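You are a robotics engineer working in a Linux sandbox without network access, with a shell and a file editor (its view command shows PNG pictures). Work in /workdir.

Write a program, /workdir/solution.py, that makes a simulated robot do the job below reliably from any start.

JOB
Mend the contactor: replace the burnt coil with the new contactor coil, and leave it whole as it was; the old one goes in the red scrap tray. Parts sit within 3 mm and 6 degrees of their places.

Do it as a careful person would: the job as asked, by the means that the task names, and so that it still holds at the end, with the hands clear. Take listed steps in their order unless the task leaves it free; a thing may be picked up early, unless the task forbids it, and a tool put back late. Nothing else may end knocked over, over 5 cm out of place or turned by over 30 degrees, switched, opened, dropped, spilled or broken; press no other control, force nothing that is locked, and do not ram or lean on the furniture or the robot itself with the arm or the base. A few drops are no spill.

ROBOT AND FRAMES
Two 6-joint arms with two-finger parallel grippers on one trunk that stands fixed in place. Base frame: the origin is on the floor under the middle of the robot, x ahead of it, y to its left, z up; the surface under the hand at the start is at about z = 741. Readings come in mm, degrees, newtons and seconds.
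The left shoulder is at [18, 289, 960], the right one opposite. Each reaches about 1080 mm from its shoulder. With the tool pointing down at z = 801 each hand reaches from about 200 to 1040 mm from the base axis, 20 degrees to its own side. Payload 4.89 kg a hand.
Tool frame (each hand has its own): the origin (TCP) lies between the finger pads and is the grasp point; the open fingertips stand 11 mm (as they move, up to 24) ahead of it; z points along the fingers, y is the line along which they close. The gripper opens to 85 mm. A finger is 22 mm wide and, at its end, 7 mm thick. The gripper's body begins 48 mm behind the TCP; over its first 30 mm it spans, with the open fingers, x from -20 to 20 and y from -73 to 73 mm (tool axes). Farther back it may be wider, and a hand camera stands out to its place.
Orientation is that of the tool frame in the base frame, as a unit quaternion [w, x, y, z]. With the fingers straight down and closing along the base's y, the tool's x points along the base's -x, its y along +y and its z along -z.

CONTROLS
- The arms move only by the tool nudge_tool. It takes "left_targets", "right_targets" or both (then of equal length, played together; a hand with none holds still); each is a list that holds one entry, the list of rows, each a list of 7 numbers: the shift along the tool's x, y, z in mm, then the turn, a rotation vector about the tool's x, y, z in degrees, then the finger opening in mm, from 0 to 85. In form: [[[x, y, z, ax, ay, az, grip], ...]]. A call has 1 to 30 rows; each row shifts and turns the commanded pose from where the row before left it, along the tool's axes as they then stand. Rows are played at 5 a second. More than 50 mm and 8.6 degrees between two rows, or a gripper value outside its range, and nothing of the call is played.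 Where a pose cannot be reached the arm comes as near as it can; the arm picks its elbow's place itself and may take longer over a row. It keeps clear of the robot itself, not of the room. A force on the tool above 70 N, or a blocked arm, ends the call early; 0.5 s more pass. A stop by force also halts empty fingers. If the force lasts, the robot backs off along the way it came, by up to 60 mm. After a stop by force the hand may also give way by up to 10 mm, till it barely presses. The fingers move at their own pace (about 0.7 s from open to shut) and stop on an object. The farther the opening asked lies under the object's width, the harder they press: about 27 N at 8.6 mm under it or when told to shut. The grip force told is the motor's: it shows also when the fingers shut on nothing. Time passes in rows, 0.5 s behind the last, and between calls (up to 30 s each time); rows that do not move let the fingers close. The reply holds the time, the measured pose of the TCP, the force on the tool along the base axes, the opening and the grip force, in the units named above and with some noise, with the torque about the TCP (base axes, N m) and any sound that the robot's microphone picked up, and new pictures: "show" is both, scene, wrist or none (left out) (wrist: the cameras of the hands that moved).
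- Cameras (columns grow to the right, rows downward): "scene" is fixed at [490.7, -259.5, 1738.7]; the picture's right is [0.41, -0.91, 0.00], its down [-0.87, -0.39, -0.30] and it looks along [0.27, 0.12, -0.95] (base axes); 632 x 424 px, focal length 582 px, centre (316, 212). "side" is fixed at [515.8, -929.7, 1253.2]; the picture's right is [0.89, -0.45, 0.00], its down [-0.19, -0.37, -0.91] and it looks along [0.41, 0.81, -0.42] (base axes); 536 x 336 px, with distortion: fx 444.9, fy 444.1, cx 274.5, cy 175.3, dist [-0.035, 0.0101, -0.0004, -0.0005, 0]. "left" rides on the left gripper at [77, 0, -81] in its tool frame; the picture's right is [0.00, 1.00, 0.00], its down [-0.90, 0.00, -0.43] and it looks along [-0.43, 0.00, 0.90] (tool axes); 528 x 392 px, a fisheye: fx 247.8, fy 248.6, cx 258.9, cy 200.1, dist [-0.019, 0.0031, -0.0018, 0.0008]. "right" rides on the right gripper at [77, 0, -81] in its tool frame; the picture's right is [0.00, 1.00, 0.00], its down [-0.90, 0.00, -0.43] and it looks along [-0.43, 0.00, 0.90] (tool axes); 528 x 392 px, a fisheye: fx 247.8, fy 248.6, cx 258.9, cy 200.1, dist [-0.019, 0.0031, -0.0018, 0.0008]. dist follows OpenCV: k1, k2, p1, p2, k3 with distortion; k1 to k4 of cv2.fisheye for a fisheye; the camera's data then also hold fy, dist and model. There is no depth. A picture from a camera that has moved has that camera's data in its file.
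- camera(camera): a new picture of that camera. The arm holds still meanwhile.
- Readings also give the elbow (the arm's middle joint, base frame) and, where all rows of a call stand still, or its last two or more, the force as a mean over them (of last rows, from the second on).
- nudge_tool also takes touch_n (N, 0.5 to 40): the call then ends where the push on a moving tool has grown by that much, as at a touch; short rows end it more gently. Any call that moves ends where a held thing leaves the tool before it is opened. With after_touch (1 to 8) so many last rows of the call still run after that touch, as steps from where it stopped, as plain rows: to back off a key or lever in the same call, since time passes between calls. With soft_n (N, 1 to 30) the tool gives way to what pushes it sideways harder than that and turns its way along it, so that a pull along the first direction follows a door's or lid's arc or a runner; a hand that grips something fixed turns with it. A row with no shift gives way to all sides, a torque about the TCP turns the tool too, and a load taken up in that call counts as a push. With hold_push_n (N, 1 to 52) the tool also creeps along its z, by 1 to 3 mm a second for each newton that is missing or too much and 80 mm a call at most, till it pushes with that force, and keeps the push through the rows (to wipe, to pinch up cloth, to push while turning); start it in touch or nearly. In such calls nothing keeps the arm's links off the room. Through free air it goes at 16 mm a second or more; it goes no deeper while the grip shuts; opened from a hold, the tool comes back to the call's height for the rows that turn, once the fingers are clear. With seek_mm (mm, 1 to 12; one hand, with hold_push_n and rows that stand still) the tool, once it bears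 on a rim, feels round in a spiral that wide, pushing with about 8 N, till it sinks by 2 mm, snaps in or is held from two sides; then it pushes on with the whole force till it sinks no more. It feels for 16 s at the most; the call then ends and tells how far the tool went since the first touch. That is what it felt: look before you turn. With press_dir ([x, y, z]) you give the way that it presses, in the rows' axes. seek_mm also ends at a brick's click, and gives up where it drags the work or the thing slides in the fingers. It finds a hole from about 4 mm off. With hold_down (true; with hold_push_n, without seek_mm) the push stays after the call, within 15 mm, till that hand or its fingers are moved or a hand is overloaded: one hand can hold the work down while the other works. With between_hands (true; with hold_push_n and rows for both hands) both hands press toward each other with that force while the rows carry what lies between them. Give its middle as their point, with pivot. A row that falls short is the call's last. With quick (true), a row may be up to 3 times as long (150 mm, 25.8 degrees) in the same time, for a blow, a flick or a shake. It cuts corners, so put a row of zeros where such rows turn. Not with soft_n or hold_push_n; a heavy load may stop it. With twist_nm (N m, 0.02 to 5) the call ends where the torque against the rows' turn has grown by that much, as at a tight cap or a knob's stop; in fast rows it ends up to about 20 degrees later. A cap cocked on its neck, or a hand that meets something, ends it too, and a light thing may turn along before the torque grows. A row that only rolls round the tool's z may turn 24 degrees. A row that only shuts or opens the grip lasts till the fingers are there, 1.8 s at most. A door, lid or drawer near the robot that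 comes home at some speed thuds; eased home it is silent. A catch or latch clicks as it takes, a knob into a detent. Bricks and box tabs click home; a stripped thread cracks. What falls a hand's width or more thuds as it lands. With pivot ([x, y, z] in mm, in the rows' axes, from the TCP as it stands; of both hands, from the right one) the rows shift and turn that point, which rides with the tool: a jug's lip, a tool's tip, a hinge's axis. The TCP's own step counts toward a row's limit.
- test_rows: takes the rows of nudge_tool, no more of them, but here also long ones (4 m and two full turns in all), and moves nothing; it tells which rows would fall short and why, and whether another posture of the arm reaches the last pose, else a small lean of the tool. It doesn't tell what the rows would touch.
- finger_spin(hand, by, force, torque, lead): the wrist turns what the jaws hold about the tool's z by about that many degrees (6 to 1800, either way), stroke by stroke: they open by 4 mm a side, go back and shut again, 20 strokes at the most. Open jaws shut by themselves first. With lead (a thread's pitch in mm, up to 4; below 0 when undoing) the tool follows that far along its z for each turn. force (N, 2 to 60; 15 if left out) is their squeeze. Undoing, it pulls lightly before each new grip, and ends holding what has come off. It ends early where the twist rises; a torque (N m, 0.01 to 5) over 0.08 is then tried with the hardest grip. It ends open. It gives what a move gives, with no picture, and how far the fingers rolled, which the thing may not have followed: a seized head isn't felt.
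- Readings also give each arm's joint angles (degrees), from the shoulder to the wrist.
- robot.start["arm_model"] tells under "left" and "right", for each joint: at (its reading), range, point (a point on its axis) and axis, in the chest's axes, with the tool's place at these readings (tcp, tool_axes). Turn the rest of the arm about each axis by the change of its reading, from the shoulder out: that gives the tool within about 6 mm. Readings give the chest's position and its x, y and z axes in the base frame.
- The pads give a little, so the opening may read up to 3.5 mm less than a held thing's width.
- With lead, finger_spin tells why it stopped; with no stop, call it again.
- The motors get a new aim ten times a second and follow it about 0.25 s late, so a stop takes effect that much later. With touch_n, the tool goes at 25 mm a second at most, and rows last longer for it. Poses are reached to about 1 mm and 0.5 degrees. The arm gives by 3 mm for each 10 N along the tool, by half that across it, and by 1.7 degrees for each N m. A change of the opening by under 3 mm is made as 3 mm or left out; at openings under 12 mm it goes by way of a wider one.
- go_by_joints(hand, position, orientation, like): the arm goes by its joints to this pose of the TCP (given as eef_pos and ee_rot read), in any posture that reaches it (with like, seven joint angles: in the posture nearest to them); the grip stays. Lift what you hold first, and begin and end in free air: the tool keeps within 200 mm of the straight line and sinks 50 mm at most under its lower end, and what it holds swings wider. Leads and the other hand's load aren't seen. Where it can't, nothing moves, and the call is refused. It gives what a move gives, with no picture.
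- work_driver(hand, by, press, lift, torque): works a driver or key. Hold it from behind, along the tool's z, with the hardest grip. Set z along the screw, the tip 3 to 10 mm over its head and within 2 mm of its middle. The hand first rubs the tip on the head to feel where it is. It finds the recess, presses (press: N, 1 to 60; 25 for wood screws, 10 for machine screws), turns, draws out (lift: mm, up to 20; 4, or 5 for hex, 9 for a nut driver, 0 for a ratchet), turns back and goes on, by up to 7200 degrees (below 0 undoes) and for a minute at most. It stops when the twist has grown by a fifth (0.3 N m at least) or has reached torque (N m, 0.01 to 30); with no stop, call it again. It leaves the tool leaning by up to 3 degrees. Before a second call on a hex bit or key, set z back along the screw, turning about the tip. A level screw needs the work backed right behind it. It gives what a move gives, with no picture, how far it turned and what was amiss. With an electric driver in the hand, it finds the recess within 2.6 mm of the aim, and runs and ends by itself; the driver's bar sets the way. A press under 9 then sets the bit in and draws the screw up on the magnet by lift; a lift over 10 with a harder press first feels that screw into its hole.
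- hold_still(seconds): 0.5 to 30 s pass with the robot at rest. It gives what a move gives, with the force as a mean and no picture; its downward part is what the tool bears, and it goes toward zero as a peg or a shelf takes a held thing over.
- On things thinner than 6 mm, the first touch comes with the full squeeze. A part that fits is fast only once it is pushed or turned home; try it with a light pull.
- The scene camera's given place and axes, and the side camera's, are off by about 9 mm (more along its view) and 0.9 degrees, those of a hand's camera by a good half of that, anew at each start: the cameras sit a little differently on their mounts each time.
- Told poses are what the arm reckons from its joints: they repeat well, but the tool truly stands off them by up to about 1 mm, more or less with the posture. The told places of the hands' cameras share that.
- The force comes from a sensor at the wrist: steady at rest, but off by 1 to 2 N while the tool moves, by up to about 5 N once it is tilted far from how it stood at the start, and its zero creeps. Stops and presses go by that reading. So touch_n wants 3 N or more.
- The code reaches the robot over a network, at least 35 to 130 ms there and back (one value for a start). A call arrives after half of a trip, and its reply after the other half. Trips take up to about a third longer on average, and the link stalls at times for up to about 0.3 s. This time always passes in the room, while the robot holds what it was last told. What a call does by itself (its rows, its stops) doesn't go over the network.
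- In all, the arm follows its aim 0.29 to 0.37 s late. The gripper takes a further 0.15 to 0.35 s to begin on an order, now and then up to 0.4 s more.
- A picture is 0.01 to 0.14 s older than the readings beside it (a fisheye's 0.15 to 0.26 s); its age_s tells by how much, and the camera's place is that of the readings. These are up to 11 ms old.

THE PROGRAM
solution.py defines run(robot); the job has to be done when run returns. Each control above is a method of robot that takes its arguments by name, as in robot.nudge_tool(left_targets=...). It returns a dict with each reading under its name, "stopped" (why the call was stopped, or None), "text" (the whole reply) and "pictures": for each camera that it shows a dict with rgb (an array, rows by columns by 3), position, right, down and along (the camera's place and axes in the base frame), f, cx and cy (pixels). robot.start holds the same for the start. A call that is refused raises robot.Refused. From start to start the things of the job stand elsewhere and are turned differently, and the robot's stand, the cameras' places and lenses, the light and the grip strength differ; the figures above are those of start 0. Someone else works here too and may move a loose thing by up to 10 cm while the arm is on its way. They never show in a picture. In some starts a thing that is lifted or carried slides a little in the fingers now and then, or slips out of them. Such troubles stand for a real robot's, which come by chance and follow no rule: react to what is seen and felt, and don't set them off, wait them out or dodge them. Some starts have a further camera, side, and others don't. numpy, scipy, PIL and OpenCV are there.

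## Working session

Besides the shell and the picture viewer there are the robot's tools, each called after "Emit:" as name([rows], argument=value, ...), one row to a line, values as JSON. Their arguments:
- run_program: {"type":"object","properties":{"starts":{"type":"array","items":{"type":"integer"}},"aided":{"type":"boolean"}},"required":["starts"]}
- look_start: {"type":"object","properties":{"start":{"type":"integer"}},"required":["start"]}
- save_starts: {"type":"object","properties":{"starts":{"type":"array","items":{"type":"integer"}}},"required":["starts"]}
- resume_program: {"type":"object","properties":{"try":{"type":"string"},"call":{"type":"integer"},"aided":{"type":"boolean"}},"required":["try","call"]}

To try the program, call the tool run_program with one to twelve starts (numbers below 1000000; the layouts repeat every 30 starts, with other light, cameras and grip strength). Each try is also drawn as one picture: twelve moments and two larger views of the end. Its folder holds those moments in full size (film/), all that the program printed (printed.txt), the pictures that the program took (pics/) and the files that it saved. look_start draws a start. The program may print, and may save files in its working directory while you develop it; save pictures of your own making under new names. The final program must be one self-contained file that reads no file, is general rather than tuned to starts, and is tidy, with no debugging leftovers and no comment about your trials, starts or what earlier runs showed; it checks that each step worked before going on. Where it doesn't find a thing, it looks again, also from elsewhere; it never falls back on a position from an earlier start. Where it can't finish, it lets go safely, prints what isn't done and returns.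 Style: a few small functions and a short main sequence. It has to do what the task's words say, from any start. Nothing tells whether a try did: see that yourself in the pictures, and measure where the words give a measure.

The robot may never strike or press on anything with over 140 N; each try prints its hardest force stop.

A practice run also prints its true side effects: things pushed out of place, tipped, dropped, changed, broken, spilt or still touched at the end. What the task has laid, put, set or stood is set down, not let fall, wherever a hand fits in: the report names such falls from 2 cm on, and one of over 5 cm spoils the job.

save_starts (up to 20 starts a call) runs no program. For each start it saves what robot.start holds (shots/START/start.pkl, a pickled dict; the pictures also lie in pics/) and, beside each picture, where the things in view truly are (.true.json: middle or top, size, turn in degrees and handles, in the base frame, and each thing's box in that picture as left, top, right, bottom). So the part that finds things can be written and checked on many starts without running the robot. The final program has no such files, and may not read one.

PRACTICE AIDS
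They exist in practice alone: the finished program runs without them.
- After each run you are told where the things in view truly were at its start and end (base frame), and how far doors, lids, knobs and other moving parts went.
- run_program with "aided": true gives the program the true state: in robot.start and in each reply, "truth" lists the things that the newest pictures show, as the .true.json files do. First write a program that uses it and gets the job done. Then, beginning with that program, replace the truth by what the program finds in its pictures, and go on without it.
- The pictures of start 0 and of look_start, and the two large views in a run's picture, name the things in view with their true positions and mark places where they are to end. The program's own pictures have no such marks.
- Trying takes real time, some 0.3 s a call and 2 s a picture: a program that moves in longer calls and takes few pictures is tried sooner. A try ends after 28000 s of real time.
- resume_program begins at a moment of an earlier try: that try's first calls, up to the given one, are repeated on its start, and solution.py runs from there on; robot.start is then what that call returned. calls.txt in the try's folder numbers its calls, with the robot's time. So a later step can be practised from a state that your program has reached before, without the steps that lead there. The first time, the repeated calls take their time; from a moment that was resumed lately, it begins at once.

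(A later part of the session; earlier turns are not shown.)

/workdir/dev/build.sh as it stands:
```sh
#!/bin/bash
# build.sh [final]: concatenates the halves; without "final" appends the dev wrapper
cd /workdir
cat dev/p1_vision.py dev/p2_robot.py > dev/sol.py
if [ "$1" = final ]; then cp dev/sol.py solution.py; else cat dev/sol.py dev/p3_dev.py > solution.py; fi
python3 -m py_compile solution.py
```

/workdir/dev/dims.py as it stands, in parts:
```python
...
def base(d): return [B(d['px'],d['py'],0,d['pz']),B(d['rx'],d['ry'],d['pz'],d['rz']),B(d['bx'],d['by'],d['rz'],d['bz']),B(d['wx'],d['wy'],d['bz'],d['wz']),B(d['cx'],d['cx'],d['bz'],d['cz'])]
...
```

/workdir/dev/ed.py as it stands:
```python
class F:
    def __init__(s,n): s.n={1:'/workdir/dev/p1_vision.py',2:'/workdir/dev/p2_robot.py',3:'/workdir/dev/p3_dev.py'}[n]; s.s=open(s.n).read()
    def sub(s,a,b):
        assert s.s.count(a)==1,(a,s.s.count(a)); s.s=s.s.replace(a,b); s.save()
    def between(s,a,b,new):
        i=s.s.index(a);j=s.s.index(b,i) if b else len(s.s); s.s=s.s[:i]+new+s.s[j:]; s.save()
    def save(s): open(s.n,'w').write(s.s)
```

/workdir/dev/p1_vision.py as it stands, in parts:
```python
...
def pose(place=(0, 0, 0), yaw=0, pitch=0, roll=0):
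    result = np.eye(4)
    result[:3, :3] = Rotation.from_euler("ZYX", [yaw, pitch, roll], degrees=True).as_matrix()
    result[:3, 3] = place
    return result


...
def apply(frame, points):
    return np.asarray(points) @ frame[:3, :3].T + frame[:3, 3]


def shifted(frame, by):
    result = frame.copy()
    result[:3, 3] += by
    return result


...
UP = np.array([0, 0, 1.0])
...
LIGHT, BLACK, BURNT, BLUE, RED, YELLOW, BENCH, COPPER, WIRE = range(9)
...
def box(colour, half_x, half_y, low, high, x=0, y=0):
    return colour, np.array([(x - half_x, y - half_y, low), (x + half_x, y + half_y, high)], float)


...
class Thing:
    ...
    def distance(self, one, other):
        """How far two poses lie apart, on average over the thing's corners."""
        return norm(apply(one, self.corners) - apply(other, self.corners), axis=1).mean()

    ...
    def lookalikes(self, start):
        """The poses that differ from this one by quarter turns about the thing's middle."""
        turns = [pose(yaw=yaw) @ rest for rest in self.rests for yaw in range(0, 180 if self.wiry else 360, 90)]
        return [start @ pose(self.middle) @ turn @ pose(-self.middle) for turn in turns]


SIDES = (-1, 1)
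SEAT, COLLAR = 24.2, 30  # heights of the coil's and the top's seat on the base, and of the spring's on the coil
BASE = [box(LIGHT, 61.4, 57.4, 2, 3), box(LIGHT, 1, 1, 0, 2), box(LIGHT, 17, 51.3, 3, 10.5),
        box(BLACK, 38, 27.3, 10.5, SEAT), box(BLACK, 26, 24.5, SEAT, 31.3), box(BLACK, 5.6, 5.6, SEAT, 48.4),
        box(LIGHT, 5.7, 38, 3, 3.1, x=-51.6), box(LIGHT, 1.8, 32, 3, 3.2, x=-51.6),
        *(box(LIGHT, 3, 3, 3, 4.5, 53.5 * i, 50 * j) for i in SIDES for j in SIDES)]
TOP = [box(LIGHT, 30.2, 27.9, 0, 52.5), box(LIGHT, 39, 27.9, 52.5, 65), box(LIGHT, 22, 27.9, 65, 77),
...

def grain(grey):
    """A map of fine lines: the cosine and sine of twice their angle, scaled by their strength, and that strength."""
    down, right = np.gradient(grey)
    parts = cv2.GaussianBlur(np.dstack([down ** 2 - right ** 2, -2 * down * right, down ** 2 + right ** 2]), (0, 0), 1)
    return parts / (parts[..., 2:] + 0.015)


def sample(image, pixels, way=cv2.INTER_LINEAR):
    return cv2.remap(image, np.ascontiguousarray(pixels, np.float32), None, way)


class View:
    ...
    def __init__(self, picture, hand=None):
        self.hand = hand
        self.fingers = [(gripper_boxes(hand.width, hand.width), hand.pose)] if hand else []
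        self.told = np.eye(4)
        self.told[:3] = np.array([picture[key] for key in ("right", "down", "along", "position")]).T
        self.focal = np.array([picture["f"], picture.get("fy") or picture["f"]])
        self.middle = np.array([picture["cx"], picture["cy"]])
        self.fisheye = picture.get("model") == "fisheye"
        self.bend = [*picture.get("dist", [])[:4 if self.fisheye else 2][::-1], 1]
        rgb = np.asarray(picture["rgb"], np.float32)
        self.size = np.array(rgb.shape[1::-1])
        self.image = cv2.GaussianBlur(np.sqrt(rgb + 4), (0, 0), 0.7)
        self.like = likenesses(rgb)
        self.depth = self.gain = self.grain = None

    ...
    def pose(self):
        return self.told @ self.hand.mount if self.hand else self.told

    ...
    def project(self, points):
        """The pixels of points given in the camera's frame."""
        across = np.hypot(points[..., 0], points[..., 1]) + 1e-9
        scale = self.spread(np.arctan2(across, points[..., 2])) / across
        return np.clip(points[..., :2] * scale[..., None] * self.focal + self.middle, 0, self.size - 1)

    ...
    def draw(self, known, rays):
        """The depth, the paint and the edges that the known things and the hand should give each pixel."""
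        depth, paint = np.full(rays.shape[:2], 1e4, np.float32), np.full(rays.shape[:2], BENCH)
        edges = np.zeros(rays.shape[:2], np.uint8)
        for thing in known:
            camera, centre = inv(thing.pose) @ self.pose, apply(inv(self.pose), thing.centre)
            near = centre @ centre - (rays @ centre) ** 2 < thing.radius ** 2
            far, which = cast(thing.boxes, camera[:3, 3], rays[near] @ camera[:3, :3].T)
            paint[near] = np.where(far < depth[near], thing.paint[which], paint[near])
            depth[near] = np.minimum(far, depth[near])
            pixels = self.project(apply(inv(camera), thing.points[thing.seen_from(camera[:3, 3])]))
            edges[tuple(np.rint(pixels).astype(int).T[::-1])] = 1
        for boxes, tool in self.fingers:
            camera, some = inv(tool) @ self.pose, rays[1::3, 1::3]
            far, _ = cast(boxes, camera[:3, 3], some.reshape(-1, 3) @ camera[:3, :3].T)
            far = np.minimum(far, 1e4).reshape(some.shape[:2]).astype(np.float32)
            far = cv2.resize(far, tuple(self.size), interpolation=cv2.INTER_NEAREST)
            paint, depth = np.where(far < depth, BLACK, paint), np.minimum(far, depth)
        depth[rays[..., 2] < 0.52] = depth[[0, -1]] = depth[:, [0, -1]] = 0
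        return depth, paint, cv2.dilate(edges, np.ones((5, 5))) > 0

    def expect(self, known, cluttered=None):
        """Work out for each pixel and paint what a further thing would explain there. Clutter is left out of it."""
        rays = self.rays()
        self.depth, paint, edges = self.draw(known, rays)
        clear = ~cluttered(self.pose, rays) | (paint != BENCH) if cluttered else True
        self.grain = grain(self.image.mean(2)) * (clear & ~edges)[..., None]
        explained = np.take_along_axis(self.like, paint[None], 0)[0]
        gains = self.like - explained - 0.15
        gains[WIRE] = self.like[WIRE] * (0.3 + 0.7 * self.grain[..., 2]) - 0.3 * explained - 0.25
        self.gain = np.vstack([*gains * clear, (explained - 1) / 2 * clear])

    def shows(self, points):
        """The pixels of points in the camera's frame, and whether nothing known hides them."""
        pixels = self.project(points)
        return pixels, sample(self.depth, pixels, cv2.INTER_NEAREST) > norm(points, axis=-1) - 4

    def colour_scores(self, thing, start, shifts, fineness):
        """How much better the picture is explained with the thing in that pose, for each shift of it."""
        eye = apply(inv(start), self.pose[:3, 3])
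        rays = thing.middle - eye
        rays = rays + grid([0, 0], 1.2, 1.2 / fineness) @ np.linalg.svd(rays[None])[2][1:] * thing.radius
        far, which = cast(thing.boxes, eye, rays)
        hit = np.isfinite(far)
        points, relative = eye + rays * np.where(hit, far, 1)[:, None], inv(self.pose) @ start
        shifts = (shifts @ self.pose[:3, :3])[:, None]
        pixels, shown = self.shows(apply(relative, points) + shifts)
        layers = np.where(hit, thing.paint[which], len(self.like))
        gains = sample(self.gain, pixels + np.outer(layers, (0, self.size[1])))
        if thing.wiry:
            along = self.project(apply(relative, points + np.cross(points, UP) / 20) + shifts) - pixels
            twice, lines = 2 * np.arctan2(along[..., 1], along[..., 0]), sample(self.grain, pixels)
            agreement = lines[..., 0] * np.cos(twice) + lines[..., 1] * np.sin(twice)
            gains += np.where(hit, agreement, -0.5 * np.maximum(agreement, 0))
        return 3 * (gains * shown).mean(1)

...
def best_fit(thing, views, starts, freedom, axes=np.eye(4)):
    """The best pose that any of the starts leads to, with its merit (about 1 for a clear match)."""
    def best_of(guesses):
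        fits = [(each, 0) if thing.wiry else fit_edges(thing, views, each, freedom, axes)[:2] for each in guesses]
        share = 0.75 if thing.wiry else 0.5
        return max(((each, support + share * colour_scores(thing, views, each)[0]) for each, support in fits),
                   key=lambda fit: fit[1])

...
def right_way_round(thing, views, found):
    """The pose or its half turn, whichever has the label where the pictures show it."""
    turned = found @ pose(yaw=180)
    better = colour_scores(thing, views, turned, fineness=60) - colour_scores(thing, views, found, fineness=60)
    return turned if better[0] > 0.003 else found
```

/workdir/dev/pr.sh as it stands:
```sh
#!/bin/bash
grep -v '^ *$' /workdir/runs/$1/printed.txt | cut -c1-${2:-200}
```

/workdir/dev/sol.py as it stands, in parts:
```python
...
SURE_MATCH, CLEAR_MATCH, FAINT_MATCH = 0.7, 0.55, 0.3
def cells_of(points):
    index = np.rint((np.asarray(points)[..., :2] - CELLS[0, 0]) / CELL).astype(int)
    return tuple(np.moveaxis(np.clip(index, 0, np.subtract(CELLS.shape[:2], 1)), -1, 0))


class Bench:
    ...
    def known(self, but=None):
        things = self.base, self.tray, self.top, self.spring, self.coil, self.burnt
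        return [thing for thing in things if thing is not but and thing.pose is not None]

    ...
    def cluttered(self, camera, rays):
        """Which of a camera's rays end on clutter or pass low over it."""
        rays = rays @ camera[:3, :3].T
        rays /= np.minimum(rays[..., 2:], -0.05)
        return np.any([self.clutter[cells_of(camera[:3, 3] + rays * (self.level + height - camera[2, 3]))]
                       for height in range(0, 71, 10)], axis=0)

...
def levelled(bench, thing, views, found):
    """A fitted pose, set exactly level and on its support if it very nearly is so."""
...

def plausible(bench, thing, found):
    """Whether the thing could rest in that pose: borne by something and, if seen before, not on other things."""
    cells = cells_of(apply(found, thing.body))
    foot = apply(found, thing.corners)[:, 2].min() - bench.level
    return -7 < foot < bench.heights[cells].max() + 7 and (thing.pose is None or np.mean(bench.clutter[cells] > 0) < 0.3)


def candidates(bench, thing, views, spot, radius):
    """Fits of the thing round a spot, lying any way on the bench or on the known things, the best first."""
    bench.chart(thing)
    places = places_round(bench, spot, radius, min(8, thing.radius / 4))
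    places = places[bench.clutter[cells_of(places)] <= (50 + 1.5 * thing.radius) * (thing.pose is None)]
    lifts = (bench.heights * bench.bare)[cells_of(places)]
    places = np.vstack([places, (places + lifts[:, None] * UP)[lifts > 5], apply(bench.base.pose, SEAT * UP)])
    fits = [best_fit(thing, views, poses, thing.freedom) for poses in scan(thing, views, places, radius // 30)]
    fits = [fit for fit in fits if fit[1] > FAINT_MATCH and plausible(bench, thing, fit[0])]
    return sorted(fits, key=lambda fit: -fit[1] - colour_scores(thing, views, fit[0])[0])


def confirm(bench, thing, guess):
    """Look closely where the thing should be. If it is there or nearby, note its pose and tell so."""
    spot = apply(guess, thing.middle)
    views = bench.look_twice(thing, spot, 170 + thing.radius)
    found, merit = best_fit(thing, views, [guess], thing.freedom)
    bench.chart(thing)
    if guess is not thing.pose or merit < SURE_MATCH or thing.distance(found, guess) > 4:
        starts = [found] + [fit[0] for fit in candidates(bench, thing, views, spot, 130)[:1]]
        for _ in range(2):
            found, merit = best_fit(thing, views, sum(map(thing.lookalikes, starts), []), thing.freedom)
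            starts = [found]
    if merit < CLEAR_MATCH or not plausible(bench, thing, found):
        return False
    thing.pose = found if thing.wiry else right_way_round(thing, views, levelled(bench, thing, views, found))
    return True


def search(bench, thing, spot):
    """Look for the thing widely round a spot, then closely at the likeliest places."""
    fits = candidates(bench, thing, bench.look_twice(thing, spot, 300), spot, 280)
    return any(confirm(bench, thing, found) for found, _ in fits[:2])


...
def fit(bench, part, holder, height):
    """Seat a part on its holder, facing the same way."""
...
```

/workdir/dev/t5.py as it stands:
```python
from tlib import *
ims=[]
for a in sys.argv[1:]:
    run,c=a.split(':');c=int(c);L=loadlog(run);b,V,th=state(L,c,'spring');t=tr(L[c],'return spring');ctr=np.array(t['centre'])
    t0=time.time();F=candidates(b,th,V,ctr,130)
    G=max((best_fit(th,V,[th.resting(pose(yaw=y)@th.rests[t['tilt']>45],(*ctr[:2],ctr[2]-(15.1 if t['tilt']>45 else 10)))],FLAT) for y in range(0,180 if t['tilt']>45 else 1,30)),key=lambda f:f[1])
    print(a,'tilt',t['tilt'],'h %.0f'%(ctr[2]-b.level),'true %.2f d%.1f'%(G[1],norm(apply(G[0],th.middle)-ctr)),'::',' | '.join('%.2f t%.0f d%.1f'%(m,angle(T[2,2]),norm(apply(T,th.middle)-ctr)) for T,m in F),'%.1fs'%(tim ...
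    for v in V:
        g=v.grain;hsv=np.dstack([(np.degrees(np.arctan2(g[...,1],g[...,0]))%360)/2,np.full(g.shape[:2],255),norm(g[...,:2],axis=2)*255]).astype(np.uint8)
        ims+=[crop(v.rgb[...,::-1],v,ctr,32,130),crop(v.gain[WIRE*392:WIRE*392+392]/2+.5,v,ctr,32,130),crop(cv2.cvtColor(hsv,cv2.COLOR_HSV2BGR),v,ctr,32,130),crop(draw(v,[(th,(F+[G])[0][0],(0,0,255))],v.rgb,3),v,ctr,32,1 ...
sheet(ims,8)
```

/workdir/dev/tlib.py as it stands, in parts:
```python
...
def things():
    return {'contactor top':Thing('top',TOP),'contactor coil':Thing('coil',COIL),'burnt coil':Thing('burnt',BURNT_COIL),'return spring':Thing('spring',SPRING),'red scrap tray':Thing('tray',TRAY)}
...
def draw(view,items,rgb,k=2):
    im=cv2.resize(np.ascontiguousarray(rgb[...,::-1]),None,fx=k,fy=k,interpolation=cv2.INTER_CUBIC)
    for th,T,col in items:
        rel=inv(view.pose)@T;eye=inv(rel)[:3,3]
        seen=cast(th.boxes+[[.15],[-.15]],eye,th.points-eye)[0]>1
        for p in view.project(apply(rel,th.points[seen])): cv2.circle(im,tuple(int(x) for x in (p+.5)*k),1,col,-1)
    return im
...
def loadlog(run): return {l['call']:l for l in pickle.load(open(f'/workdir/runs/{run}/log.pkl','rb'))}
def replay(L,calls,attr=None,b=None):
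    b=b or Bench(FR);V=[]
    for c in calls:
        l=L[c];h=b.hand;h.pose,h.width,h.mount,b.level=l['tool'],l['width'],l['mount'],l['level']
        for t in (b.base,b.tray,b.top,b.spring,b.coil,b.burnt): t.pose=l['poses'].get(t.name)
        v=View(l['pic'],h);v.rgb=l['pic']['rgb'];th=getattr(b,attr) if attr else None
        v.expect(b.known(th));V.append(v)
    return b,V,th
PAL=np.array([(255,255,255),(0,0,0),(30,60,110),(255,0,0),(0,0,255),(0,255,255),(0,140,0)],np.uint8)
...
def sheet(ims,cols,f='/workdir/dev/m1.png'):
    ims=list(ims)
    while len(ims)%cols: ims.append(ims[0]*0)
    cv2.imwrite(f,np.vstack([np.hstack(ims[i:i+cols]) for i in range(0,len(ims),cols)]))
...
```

View /workdir/dev/m1.png

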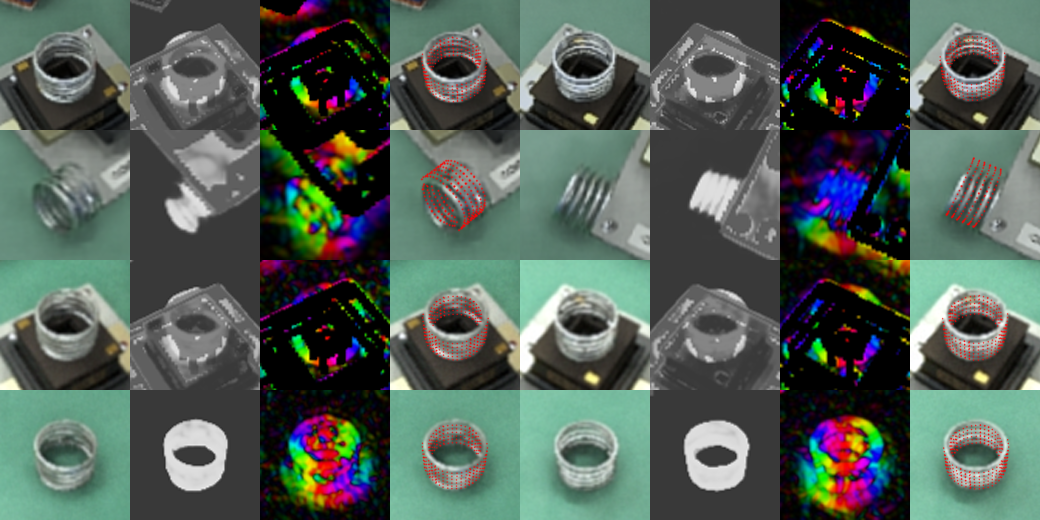

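```bash
cd /workdir/dev && python3 - <<'E'
from ed import F
f=F(1)
f.between("def grain(","def sample(",'''def doubled(vectors):
    """Vectors with their angles doubled, so that opposite ones are alike, and their lengths squared."""
    x, y = vectors[..., 0], vectors[..., 1]
    return np.stack([x * x - y * y, 2 * x * y], -1)


def grain(directions, floor):
    """A smooth map of the way that lines run, as doubled vectors: of length one where they are well over the floor."""
    strength = cv2.GaussianBlur((directions ** 2).sum(2), (0, 0), 1.1)
    return cv2.GaussianBlur(doubled(directions), (0, 0), 1.1) / (strength[..., None] + floor)


''')
f.sub('''"""The depth, the paint and the edges that the known things and the hand should give each pixel."""''','''"""The depth and the paint that the known things and the hand should give each pixel."""''')
f.sub('''        edges = np.zeros(rays.shape[:2], np.uint8)
''','')
f.between("            pixels = self.project(apply(inv(camera), thing.points[","        for boxes, tool","")
f.between("        return depth, paint, cv2","    def shows(",'''        return depth, paint

    def new_lines(self, known):
        """The grain of the picture, without the lines that are edges of the known things."""
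        edges = np.zeros((*self.depth.shape, 2), np.float32)
        for thing in known:
            relative = inv(self.pose) @ thing.pose
            (pixels,), (shown,) = self.shows(apply(relative, thing.points)[None])
            along = self.project(apply(relative, thing.points + thing.along)) - pixels
            edges[tuple(np.rint(pixels[shown]).astype(int).T[::-1])] = along[shown]
        down, right = np.gradient(self.image.mean(2))
        lines = grain(np.dstack([down, -right]), 0.015)
        return lines * (1 - np.clip(1.5 * (lines * grain(edges, 0.01)).sum(2, keepdims=True), 0, 1))

    def expect(self, known, cluttered=None):
        """Work out for each pixel and paint what a further thing would explain there. Clutter is left out of it."""
        rays = self.rays()
        self.depth, paint = self.draw(known, rays)
        clear = (paint != BENCH) | (~cluttered(self.pose, rays) if cluttered else True)
        self.lines = self.new_lines(known) * clear[..., None]
        explained = np.take_along_axis(self.like, paint[None], 0)[0]
        gains = self.like - explained - 0.15
        gains[WIRE] = (gains[WIRE] + explained * norm(self.lines, axis=2)) / 2
        self.gain = np.vstack([*gains * clear, (explained - 1) / 2 * clear])

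''')
f.between("            twice, lines = 2 *","            gains += np.where",'''            agreement = (sample(self.lines, pixels) * doubled(along)).sum(2) / ((along ** 2).sum(2) + 1e-6)
''')
f.sub("self.gain = self.grain = None","self.gain = self.lines = None")
f.sub("share = 0.75 if thing.wiry else 0.5","share = 1.2 if thing.wiry else 0.5")
E
./build.sh; cd ..; sed -i 's/v.grain/v.lines/' dev/t5.py; python3 dev/t5.py 011_start19:54 011_start19:67 011_start21:61 010_start21:98 011_start26:57
```

```text
011_start19:54 tilt 0 h 65 true 1.06 d0.9 :: 0.98 t0 d4.4 | 0.52 t90 d63.6 | 0.51 t90 d63.5 | 0.41 t90 d67.9 3.0s
011_start19:67 tilt 90 h 16 true 0.73 d1.8 :: 0.73 t90 d1.8 | 0.52 t90 d27.4 | 0.43 t90 d88.3 | 0.34 t90 d96.5 3.7s
011_start21:61 tilt 0 h 63 true 1.03 d0.0 :: 1.00 t0 d6.0 | 0.57 t90 d62.5 | 0.57 t90 d62.6 | 0.49 t90 d67.1 3.0s
010_start21:98 tilt 0 h 10 true 1.59 d0.8 :: 1.59 t0 d0.8 3.4s
011_start26:57 tilt 0 h 65 true 1.08 d1.2 :: 1.00 t0 d4.5 | 0.54 t90 d63.8 | 0.54 t90 d63.6 | 0.46 t90 d67.8 3.6s
```

```bash
cd /workdir/dev && python3 - <<'E'
from ed import F
f=F(1)
f.sub("box(BLACK, 26, 24.5, SEAT, 31.3), box(BLACK, 5.6, 5.6, SEAT, 48.4),","""box(BLACK, 5.6, 5.6, SEAT, 48.4),
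        *(box(BLACK, 1.4, 24.5, SEAT, 31.3, x=24.6 * i) for i in SIDES),
        *(box(BLACK, 26, 1.4, SEAT, 31.3, y=23.1 * i) for i in SIDES),""")
f.sub('''        turns = [pose(yaw=yaw) @ rest for rest in self.rests for yaw in range(0, 180 if self.wiry else 360, 90)]
        return [start @ pose(self.middle) @ turn @ pose(-self.middle) for turn in turns]
''','''        turns = [pose(self.middle, yaw) @ rest for rest in self.rests for yaw in range(0, 360, 90)]
        return [start] if self.wiry else [start @ turn @ pose(-self.middle) for turn in turns]

    def holds(self, points):
        """Which of the points lie well inside the thing."""
        local = apply(inv(self.pose), points)[:, None]
        return ((local > self.boxes[:, 0] + 2) & (local < self.boxes[:, 1] - 2)).all(2).any(1)
''')
f=F(2)
f.between("def plausible(","def candidates(",'''def plausible(bench, thing, found):
    """Whether the thing could rest in that pose: borne by something, not inside anything and not on the clutter."""
    cells = cells_of(apply(found, thing.body))
    foot = apply(found, thing.corners)[:, 2].min() - bench.level
    return (-7 < foot < bench.heights[cells].max() + 7
            and all(other.holds(apply(found, thing.points)).mean() < 0.08 for other in bench.known(thing))
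            and (thing.pose is None or np.mean(bench.clutter[cells] > 0) < 0.3))


''')
f.sub(", apply(bench.base.pose, SEAT * UP)])","])")
f.between("    if guess is not thing.pose or","def search(",'''    if guess is not thing.pose or merit < SURE_MATCH or thing.distance(found, guess) > 4:
        starts = [found] + [fit[0] for fit in candidates(bench, thing, views, spot, 130)[:1]]
        seats = [shifted(bench.base.pose, height * UP) for height in (SEAT, SEAT + COLLAR)]
        found, _ = best_fit(thing, views, sum(map(thing.lookalikes, starts), seats), thing.freedom)
        found, merit = best_fit(thing, views, thing.lookalikes(found), thing.freedom)
    if merit < CLEAR_MATCH or not plausible(bench, thing, found):
        return False
    if not thing.wiry:
        found = right_way_round(thing, views, levelled(bench, thing, views, found))
    elif found[:2, 2] @ (found[:3, 3] - bench.hand.shoulder)[:2] > 1:
        found = found @ pose(2 * thing.middle, pitch=180)  # a lying spring's nearer end counts as its head
    thing.pose = found
    return True


''')
E
./build.sh
```

```text
(no output)
```

Emit:
run_program(starts=[21,12,19,3,4,6], aided=true)

```text
start 21: the program ran to its end; ended at 426 s after 223 calls; force stops 0; side effects: none; picture: runs/012_start21/film.png
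truly, at the start (base frame, mm): contactor coil middle [632.0, -305.0, 753.0], turned 80.0 degrees; contactor top middle [608.0, -469.0, 800.0], turned -99.0 degrees; scrap top [585.0, -618.0, 740.0], turned -102.0 degrees; plug-in timer middle [590.0, -105.0, 769.0], turned -92.0 degrees; plug-in timer middle [577.0, -192.0, 769.0], turned -107.0 degrees; auxiliary contact block middle [679.0, -120.0, 754.0], turned -108.0 degrees; red scrap tray middle [585.0, -618.0, 750.0], turned -102.0 degrees; duct cover middle [743.0, -179.0, 742.0], turned -96.0 degrees; duct cover middle [810.0, -189.0, 742.0], turned -101.0 degrees
truly, at the end (base frame, mm): contactor coil middle [607.0, -469.0, 777.0], turned -99.0 degrees; contactor top middle [608.0, -469.0, 800.0], turned -99.0 degrees; burnt coil middle [585.0, -618.0, 757.0], turned -102.0 degrees; scrap top [585.0, -618.0, 740.0], turned -102.0 degrees; red scrap tray middle [585.0, -618.0, 750.0], turned -102.0 degrees; leaflet middle [805.0, -624.0, 868.0], turned -98.0 degrees; plug-in timer middle [577.0, -192.0, 769.0], turned -107.0 degrees; duct cover middle [743.0, -179.0, 742.0], turned -96.0 degrees; duct cover middle [810.0, -189.0, 742.0], turned -101.0 degrees; plug-in timer middle [590.0, -105.0, 769.0], turned -92.0 degrees; auxiliary contact block middle [679.0, -120.0, 754.0], turned -108.0 degrees

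start 12: the program ran to its end; ended at 20 s after 8 calls; force stops 0; side effects: none; picture: runs/012_start12/film.png
truly, at the start (base frame, mm): contactor coil middle [750.0, 18.0, 764.0], turned -44.0 degrees; contactor top middle [915.0, 160.0, 811.0], turned -57.0 degrees; scrap top [998.0, 35.0, 751.0], turned -60.0 degrees; plug-in timer middle [658.0, 419.0, 781.0], turned -50.0 degrees; plug-in timer middle [706.0, 345.0, 781.0], turned -65.0 degrees; auxiliary contact block middle [734.0, 467.0, 765.0], turned -66.0 degrees; duct cover middle [820.0, 467.0, 753.0], turned -54.0 degrees
truly, at the end (base frame, mm): contactor coil middle [750.0, 18.0, 764.0], turned -44.0 degrees; contactor top middle [915.0, 160.0, 811.0], turned -57.0 degrees; scrap top [998.0, 35.0, 751.0], turned -60.0 degrees; red scrap tray middle [998.0, 35.0, 761.0], turned -60.0 degrees; plug-in timer middle [706.0, 345.0, 781.0], turned -65.0 degrees; leaflet middle [1142.0, 313.0, 880.0], turned -59.0 degrees; duct cover middle [820.0, 467.0, 753.0], turned -54.0 degrees; offcut tin middle [671.0, -648.0, 825.0], turned 131.0 degrees; plug-in timer middle [658.0, 419.0, 781.0], turned -50.0 degrees; auxiliary contact block middle [734.0, 467.0, 765.0], turned -66.0 degrees; duct cover middle [877.0, 504.0, 753.0], turned -59.0 degrees

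start 19: the program ran to its end; ended at 307 s after 155 calls; force stops 0; side effects: none; picture: runs/012_start19/film.png
truly, at the start (base frame, mm): contactor coil middle [922.0, -248.0, 755.0], turned 47.0 degrees; contactor top middle [790.0, -244.0, 802.0], turned -76.0 degrees; scrap top [826.0, -389.0, 742.0], turned -79.0 degrees; plug-in timer middle [634.0, 87.0, 771.0], turned -69.0 degrees; plug-in timer middle [656.0, 1.0, 771.0], turned -84.0 degrees; auxiliary contact block middle [722.0, 106.0, 756.0], turned -85.0 degrees; duct cover middle [804.0, 77.0, 744.0], turned -73.0 degrees; red scrap tray middle [826.0, -389.0, 752.0], turned -79.0 degrees
truly, at the end (base frame, mm): contactor coil middle [922.0, -248.0, 755.0], turned 47.0 degrees; return spring middle [892.0, 5.0, 748.0], turned -128.0 degrees; contactor top middle [610.0, -273.0, 778.0], turned -76.0 degrees; burnt coil middle [790.0, -243.0, 779.0], turned -76.0 degrees; scrap top [826.0, -389.0, 742.0], turned -79.0 degrees; plug-in timer middle [656.0, 1.0, 771.0], turned -84.0 degrees; plug-in timer middle [634.0, 87.0, 771.0], turned -69.0 degrees; auxiliary contact block middle [722.0, 106.0, 756.0], turned -85.0 degrees; duct cover middle [804.0, 77.0, 744.0], turned -73.0 degrees; duct cover middle [870.0, 93.0, 744.0], turned -78.0 degrees; fuse cartridge middle [664.0, 541.0, 763.0], turned -76.0 degrees; fuse cartridge middle [652.0, 604.0, 763.0], turned -76.0 degrees; fuse cartridge middle [633.0, 665.0, 763.0], turned -76.0 degrees

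start 3: the program ran to its end; ended at 66 s after 29 calls; force stops 0; side effects: none; picture: runs/012_start3/film.png
truly, at the start (base frame, mm): contactor coil middle [774.0, -239.0, 748.0], turned 39.0 degrees; contactor top middle [745.0, -345.0, 795.0], turned -85.0 degrees; scrap top [758.0, -495.0, 735.0], turned -88.0 degrees; plug-in timer middle [649.0, -83.0, 764.0], turned -93.0 degrees; plug-in timer middle [642.0, 5.0, 764.0], turned -78.0 degrees; auxiliary contact block middle [731.0, 11.0, 749.0], turned -94.0 degrees; red scrap tray middle [758.0, -495.0, 745.0], turned -88.0 degrees; duct cover middle [807.0, -31.0, 737.0], turned -82.0 degrees
truly, at the end (base frame, mm): contactor coil middle [774.0, -239.0, 748.0], turned 39.0 degrees; contactor top middle [745.0, -345.0, 795.0], turned -85.0 degrees; scrap top [758.0, -495.0, 735.0], turned -88.0 degrees; fuse cartridge middle [740.0, 449.0, 756.0], turned -85.0 degrees; fuse cartridge middle [738.0, 513.0, 756.0], turned -85.0 degrees; fuse cartridge middle [728.0, 577.0, 756.0], turned -85.0 degrees

start 4: the program ran to its end; ended at 404 s after 200 calls; force stops 0; side effects: none; picture: runs/012_start4/film.png
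truly, at the start (base frame, mm): contactor coil middle [801.0, -128.0, 764.0], turned 8.0 degrees; contactor top middle [783.0, -243.0, 811.0], turned -80.0 degrees; scrap top [810.0, -390.0, 751.0], turned -83.0 degrees; plug-in timer middle [664.0, 10.0, 780.0], turned -88.0 degrees; plug-in timer middle [648.0, 97.0, 780.0], turned -73.0 degrees; auxiliary contact block middle [737.0, 111.0, 765.0], turned -89.0 degrees; duct cover middle [816.0, 77.0, 753.0], turned -77.0 degrees; duct cover middle [883.0, 89.0, 753.0], turned -82.0 degrees
truly, at the end (base frame, mm): contactor coil middle [783.0, -242.0, 788.0], turned -80.0 degrees; contactor top middle [783.0, -243.0, 811.0], turned -79.0 degrees; burnt coil middle [811.0, -389.0, 768.0], turned -82.0 degrees; scrap top [810.0, -390.0, 751.0], turned -83.0 degrees; red scrap tray middle [810.0, -390.0, 761.0], turned -83.0 degrees; leaflet middle [1091.0, -299.0, 879.0], turned -85.0 degrees; plug-in timer middle [664.0, 10.0, 780.0], turned -88.0 degrees; duct cover middle [816.0, 77.0, 753.0], turned -77.0 degrees; duct cover middle [883.0, 89.0, 753.0], turned -82.0 degrees; plug-in timer middle [648.0, 97.0, 780.0], turned -73.0 degrees; auxiliary contact block middle [737.0, 111.0, 765.0], turned -89.0 degrees; fuse cartridge middle [704.0, 548.0, 772.0], turned -80.0 degrees; fuse cartridge middle [697.0, 612.0, 772.0], turned -80.0 degrees; fuse cartridge middle [681.0, 674.0, 772.0], turned -80.0 degrees

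start 6: the program ran to its end; ended at 20 s after 8 calls; force stops 0; side effects: none; picture: runs/012_start6/film.png
truly, at the start (base frame, mm): contactor coil middle [766.0, 98.0, 757.0], turned 19.0 degrees; contactor top middle [900.0, 149.0, 804.0], turned -57.0 degrees; scrap top [983.0, 24.0, 744.0], turned -60.0 degrees; plug-in timer middle [644.0, 409.0, 774.0], turned -50.0 degrees; plug-in timer middle [692.0, 335.0, 774.0], turned -65.0 degrees; auxiliary contact block middle [720.0, 457.0, 758.0], turned -66.0 degrees; duct cover middle [807.0, 456.0, 746.0], turned -54.0 degrees
truly, at the end (base frame, mm): contactor coil middle [766.0, 98.0, 757.0], turned 19.0 degrees; contactor top middle [900.0, 149.0, 804.0], turned -57.0 degrees; scrap top [983.0, 24.0, 744.0], turned -60.0 degrees; red scrap tray middle [983.0, 24.0, 754.0], turned -60.0 degrees; leaflet middle [1125.0, 190.0, 873.0], turned -49.0 degrees; plug-in timer middle [692.0, 335.0, 774.0], turned -65.0 degrees; wire offcut middle [630.0, -672.0, 806.0], turned 133.0 degrees; offcut tin middle [652.0, -658.0, 818.0], turned 131.0 degrees; duct cover middle [807.0, 456.0, 746.0], turned -54.0 degrees; plug-in timer middle [644.0, 409.0, 774.0], turned -50.0 degrees; auxiliary contact block middle [720.0, 457.0, 758.0], turned -66.0 degrees; duct cover middle [864.0, 493.0, 746.0], turned -59.0 degrees
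```

```bash
cd /workdir && python3 dev/sm.py 012
```

```text
012_start3 FAIL [29 66s] end, cpu 17 feet low
    [12 28s] calibrate False right False level 741.0 [0. 0. 0. 0. 0. 0.]
    [16 35s] sight False [0.48] [ 720.3 -349. 792.3]
    [22 51s] sight False [0.54] [ 723.2 -348.5 792.4]
    [22 51s] calibrate False right False level 741.0 [0. 0. 0. 0. 0. 0.]
    [25 56s] sight False [0.48] [ 937.9 -487.2 792.4]
    [28 63s] sight False [0.43] [958.7 285.2 792.3]
    Stopped: the contactor was not found. Not done: find the contactor, find the new coil, find the scrap tray, take the top off, take the spring off, scrap the burnt coil, f
012_start4 OK [200 404s] end, cpu 81 feet -1.3 4.1 23.9 54.0 25.4 low new 0.98 tray 1.00 top 0.85 spring 0.63 burnt 0.92
    [39 99s] !! ['heard: pop', 'stopped in row 12 (right hand): the held thing left the tool; the commanded pose is now the measured one'] [-0.7, 0.2, -0.3]
    Trying again: the contactor top slipped out.
    [44 106s] confirm True [0.81, 0.86, 0.85] contactor top at [ 784. -242. 811.] yaw -168 tilt 0 | err [ 0.6 1.2 -1.1] yaw -179.5 truetilt 0
    [44 106s] plan 48 tool [12. 0.] [-169. -0.] to [ 613.2 -331.9 747.4] tilt 0
    [76 179s] INJECT return spring foot [-75. 15. 70.]
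    Trying again: dropped.
    [81 186s] confirm True [-0.26, 0.68, 0.68] return spring at [ 632. -242. 757.] yaw -0 tilt 0 | err [-0.4 0.5 0.4] yaw -10.0 truetilt 0
012_start6 FAIL [8 20s] end, cpu 6 feet low
    Stopped: there is no place to look from. Not done: find the contactor, find the new coil, find the scrap tray, take the top off, take the spring off, scrap the burnt coil
012_start12 FAIL [8 20s] end, cpu 6 feet low
    Stopped: there is no place to look from. Not done: find the contactor, find the new coil, find the scrap tray, take the top off, take the spring off, scrap the burnt coil
012_start19 FAIL [155 307s] end, cpu 79 feet 0.0 low new 1.09 tray 1.17 top 1.03 spring 0.68
    [72 152s] INJECT return spring foot [ 1. 0. 66.]
    Trying again: dropped.
    [77 159s] confirm True [1.2, 0.96, 0.96] return spring at [ 789. -241. 802.] yaw 14 tilt 0 | err [ 0.3 1.2 -2.2] yaw -0.3 truetilt 7
    [77 159s] plan 64 tool [14. 0.] [14. 0.] to [ 769.3 -103.5 737.6] tilt 0
    [87 177s] hold [1.12, 1.65] seen-kept [-0. -0. -1.8] w 30.4 [-0.2 0. 32.4] err [ 0.1 0.5 -3.5] yaw -0.4 truetilt 1
    [90 181s] INJECT return spring foot [-8. 58. 71.]
    Trying again: dropped.
    [95 188s] confirm False [-0.45, 0.4, 0.4] return spring at [ 752. -256. 753.] yaw 10 tilt 90
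    [103 215s] confirm True [0.43, 0.68, 0.68] return spring at [637. 1. 753.] yaw 6 tilt 90 | err [-254.5 -4.5 4.7] yaw 44.2 truetilt 0
    [103 215s] plan 15 tool [ 6. -30.] [14. 60.] to [ 589.3 -163.5 737.6] tilt 0
    Trying again: the return spring has moved.
    [110 230s] confirm True [0.21, 0.89, 0.89] return spring at [644. 6. 753.] yaw 9 tilt 90
    [110 230s] plan 13 tool [ 9. -30.] [14. 60.] to [ 589.3 -163.5 737.6] tilt 0
    Trying again: the return spring has moved.
012_start21 OK [223 426s] end, cpu 69 feet -2.2 -0.1 4.1 23.9 53.5 23.0 low new 0.97 tray 0.96 top 0.87 spring 0.72 burnt 0.75
    [0 0s] sight False [0.31] [272.3 313.3 792.4]
    Trying again: the contactor top does not go down into its place.
    [48 116s] plan 1 tool [-9. 0.] [-9. 0.] to [ 427.2 -449.4 736.3] tilt 0
    [59 132s] confirm True [1.1, 1.09] contactor top at [ 426. -449. 776.] yaw -9 tilt 0 | err [ 0.2 -0.4 0.5] yaw 0.1 truetilt 0
    [74 157s] INJECT return spring foot [ 1. 1. 65.]
    Trying again: dropped.
    [79 164s] confirm True [1.22, 0.97, 0.97] return spring at [ 608. -468. 800.] yaw -9 tilt 0 | err [-0. 0.1 0.5] yaw 0.4 truetilt 0
    [79 164s] plan 73 tool [-9. 0.] [-9. 0.] to [ 527.2 -329.4 736.3] tilt 0
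    [87 182s] INJECT return spring foot [ 0. 1. 70.]
    Trying again: dropped.
    [92 188s] confirm True [1.22, 0.91, 0.91] return spring at [ 613. -472. 800.] yaw -9 tilt 0 | err [ 1.7 -0.7 -1.5] yaw 1.4 truetilt 8
    [92 188s] plan 55 tool [-9. 0.] [-9. 0.] to [ 527.2 -329.4 736.3] tilt 0
    [100 205s] hold [1.15, 1.27] seen-kept [-0. 0. 2.2] w 30.5 [-0.4 0. 32.3] err [ 2.9 -1. -1.9] yaw 2.4 truetilt 10
    [103 210s] hold [1.48] seen-kept [0. 0. 0.] w 30.5 [-0.4 0. 32.3] err [ 2.7 -0.4 -2.1] yaw 2.4 truetilt 10
```

```bash
cd /workdir; dev/pr.sh 012_start21 150 | sed -n 12,18p; dev/pr.sh 012_start3 100 | head -3; cat > dev/t8.py <<'E'
from tlib import *
ims=[]
for a in sys.argv[1:]:
    run,c=a.split(':');L=loadlog(run)
    if c=='map': ims.append(cv2.resize(cv2.imread(f'runs/{run}/map.png')[:,100:640],(396,294)));continue
    c=min(L,key=lambda k:abs(k-int(c)));b,V,_=replay(L,[c]);v=V[0]
    ims+=[cv2.resize(np.ascontiguousarray(x[::-1,::-1]),(396,294),interpolation=cv2.INTER_AREA) for x in (v.rgb[...,::-1],PAL[v.like[:7].argmax(0)])]
sheet(ims,4)
E
python3 dev/t8.py 012_start3:4 012_start4:44 012_start4:81 012_start19:103 012_start6:4 012_start6:map 012_start19:map
```

```text
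[42 106s] hold [0.77, 0.77] seen-kept [-0.8  0.   1.5] w 55.9 [-0.5  0.  60.4]  err [ 0.2 -0.6 -0.1] yaw 0.4 truetilt 0
[45 111s] hold [0.9] seen-kept [-0.7  0.   0.2] w 55.9 [-0.5  0.  60.4]  err [ 0.3 -0.4 -0.2] yaw 0.4 truetilt 0
Trying again: the contactor top does not go down into its place.
[48 116s] plan 1 tool [-9.  0.] [-9.  0.] to [ 427.2 -449.4  736.3] tilt 0
[51 119s] hold [0.88] seen-kept [0. 0. 0.] w 55.9 [-1.5  0.  67.6]  err [ 1.6 -0.7 -2.4] yaw 0.4 truetilt 0
[53 122s] let go: foot -2.2 F [0.2, 0.8, -2.7]
[59 132s] confirm True [1.1, 1.09] contactor top at [ 426. -449.  776.] yaw -9 tilt 0 | err [ 0.2 -0.4  0.5] yaw 0.1 truetilt 0
[0 0s] sight True [0.98] [ 746.5 -340.1  792.4]
[4 12s] sight True [0.56] [ 723.9 -350.   792.3]
[12 28s] calibrate False right False level 741.0 [0. 0. 0. 0. 0. 0.]
```

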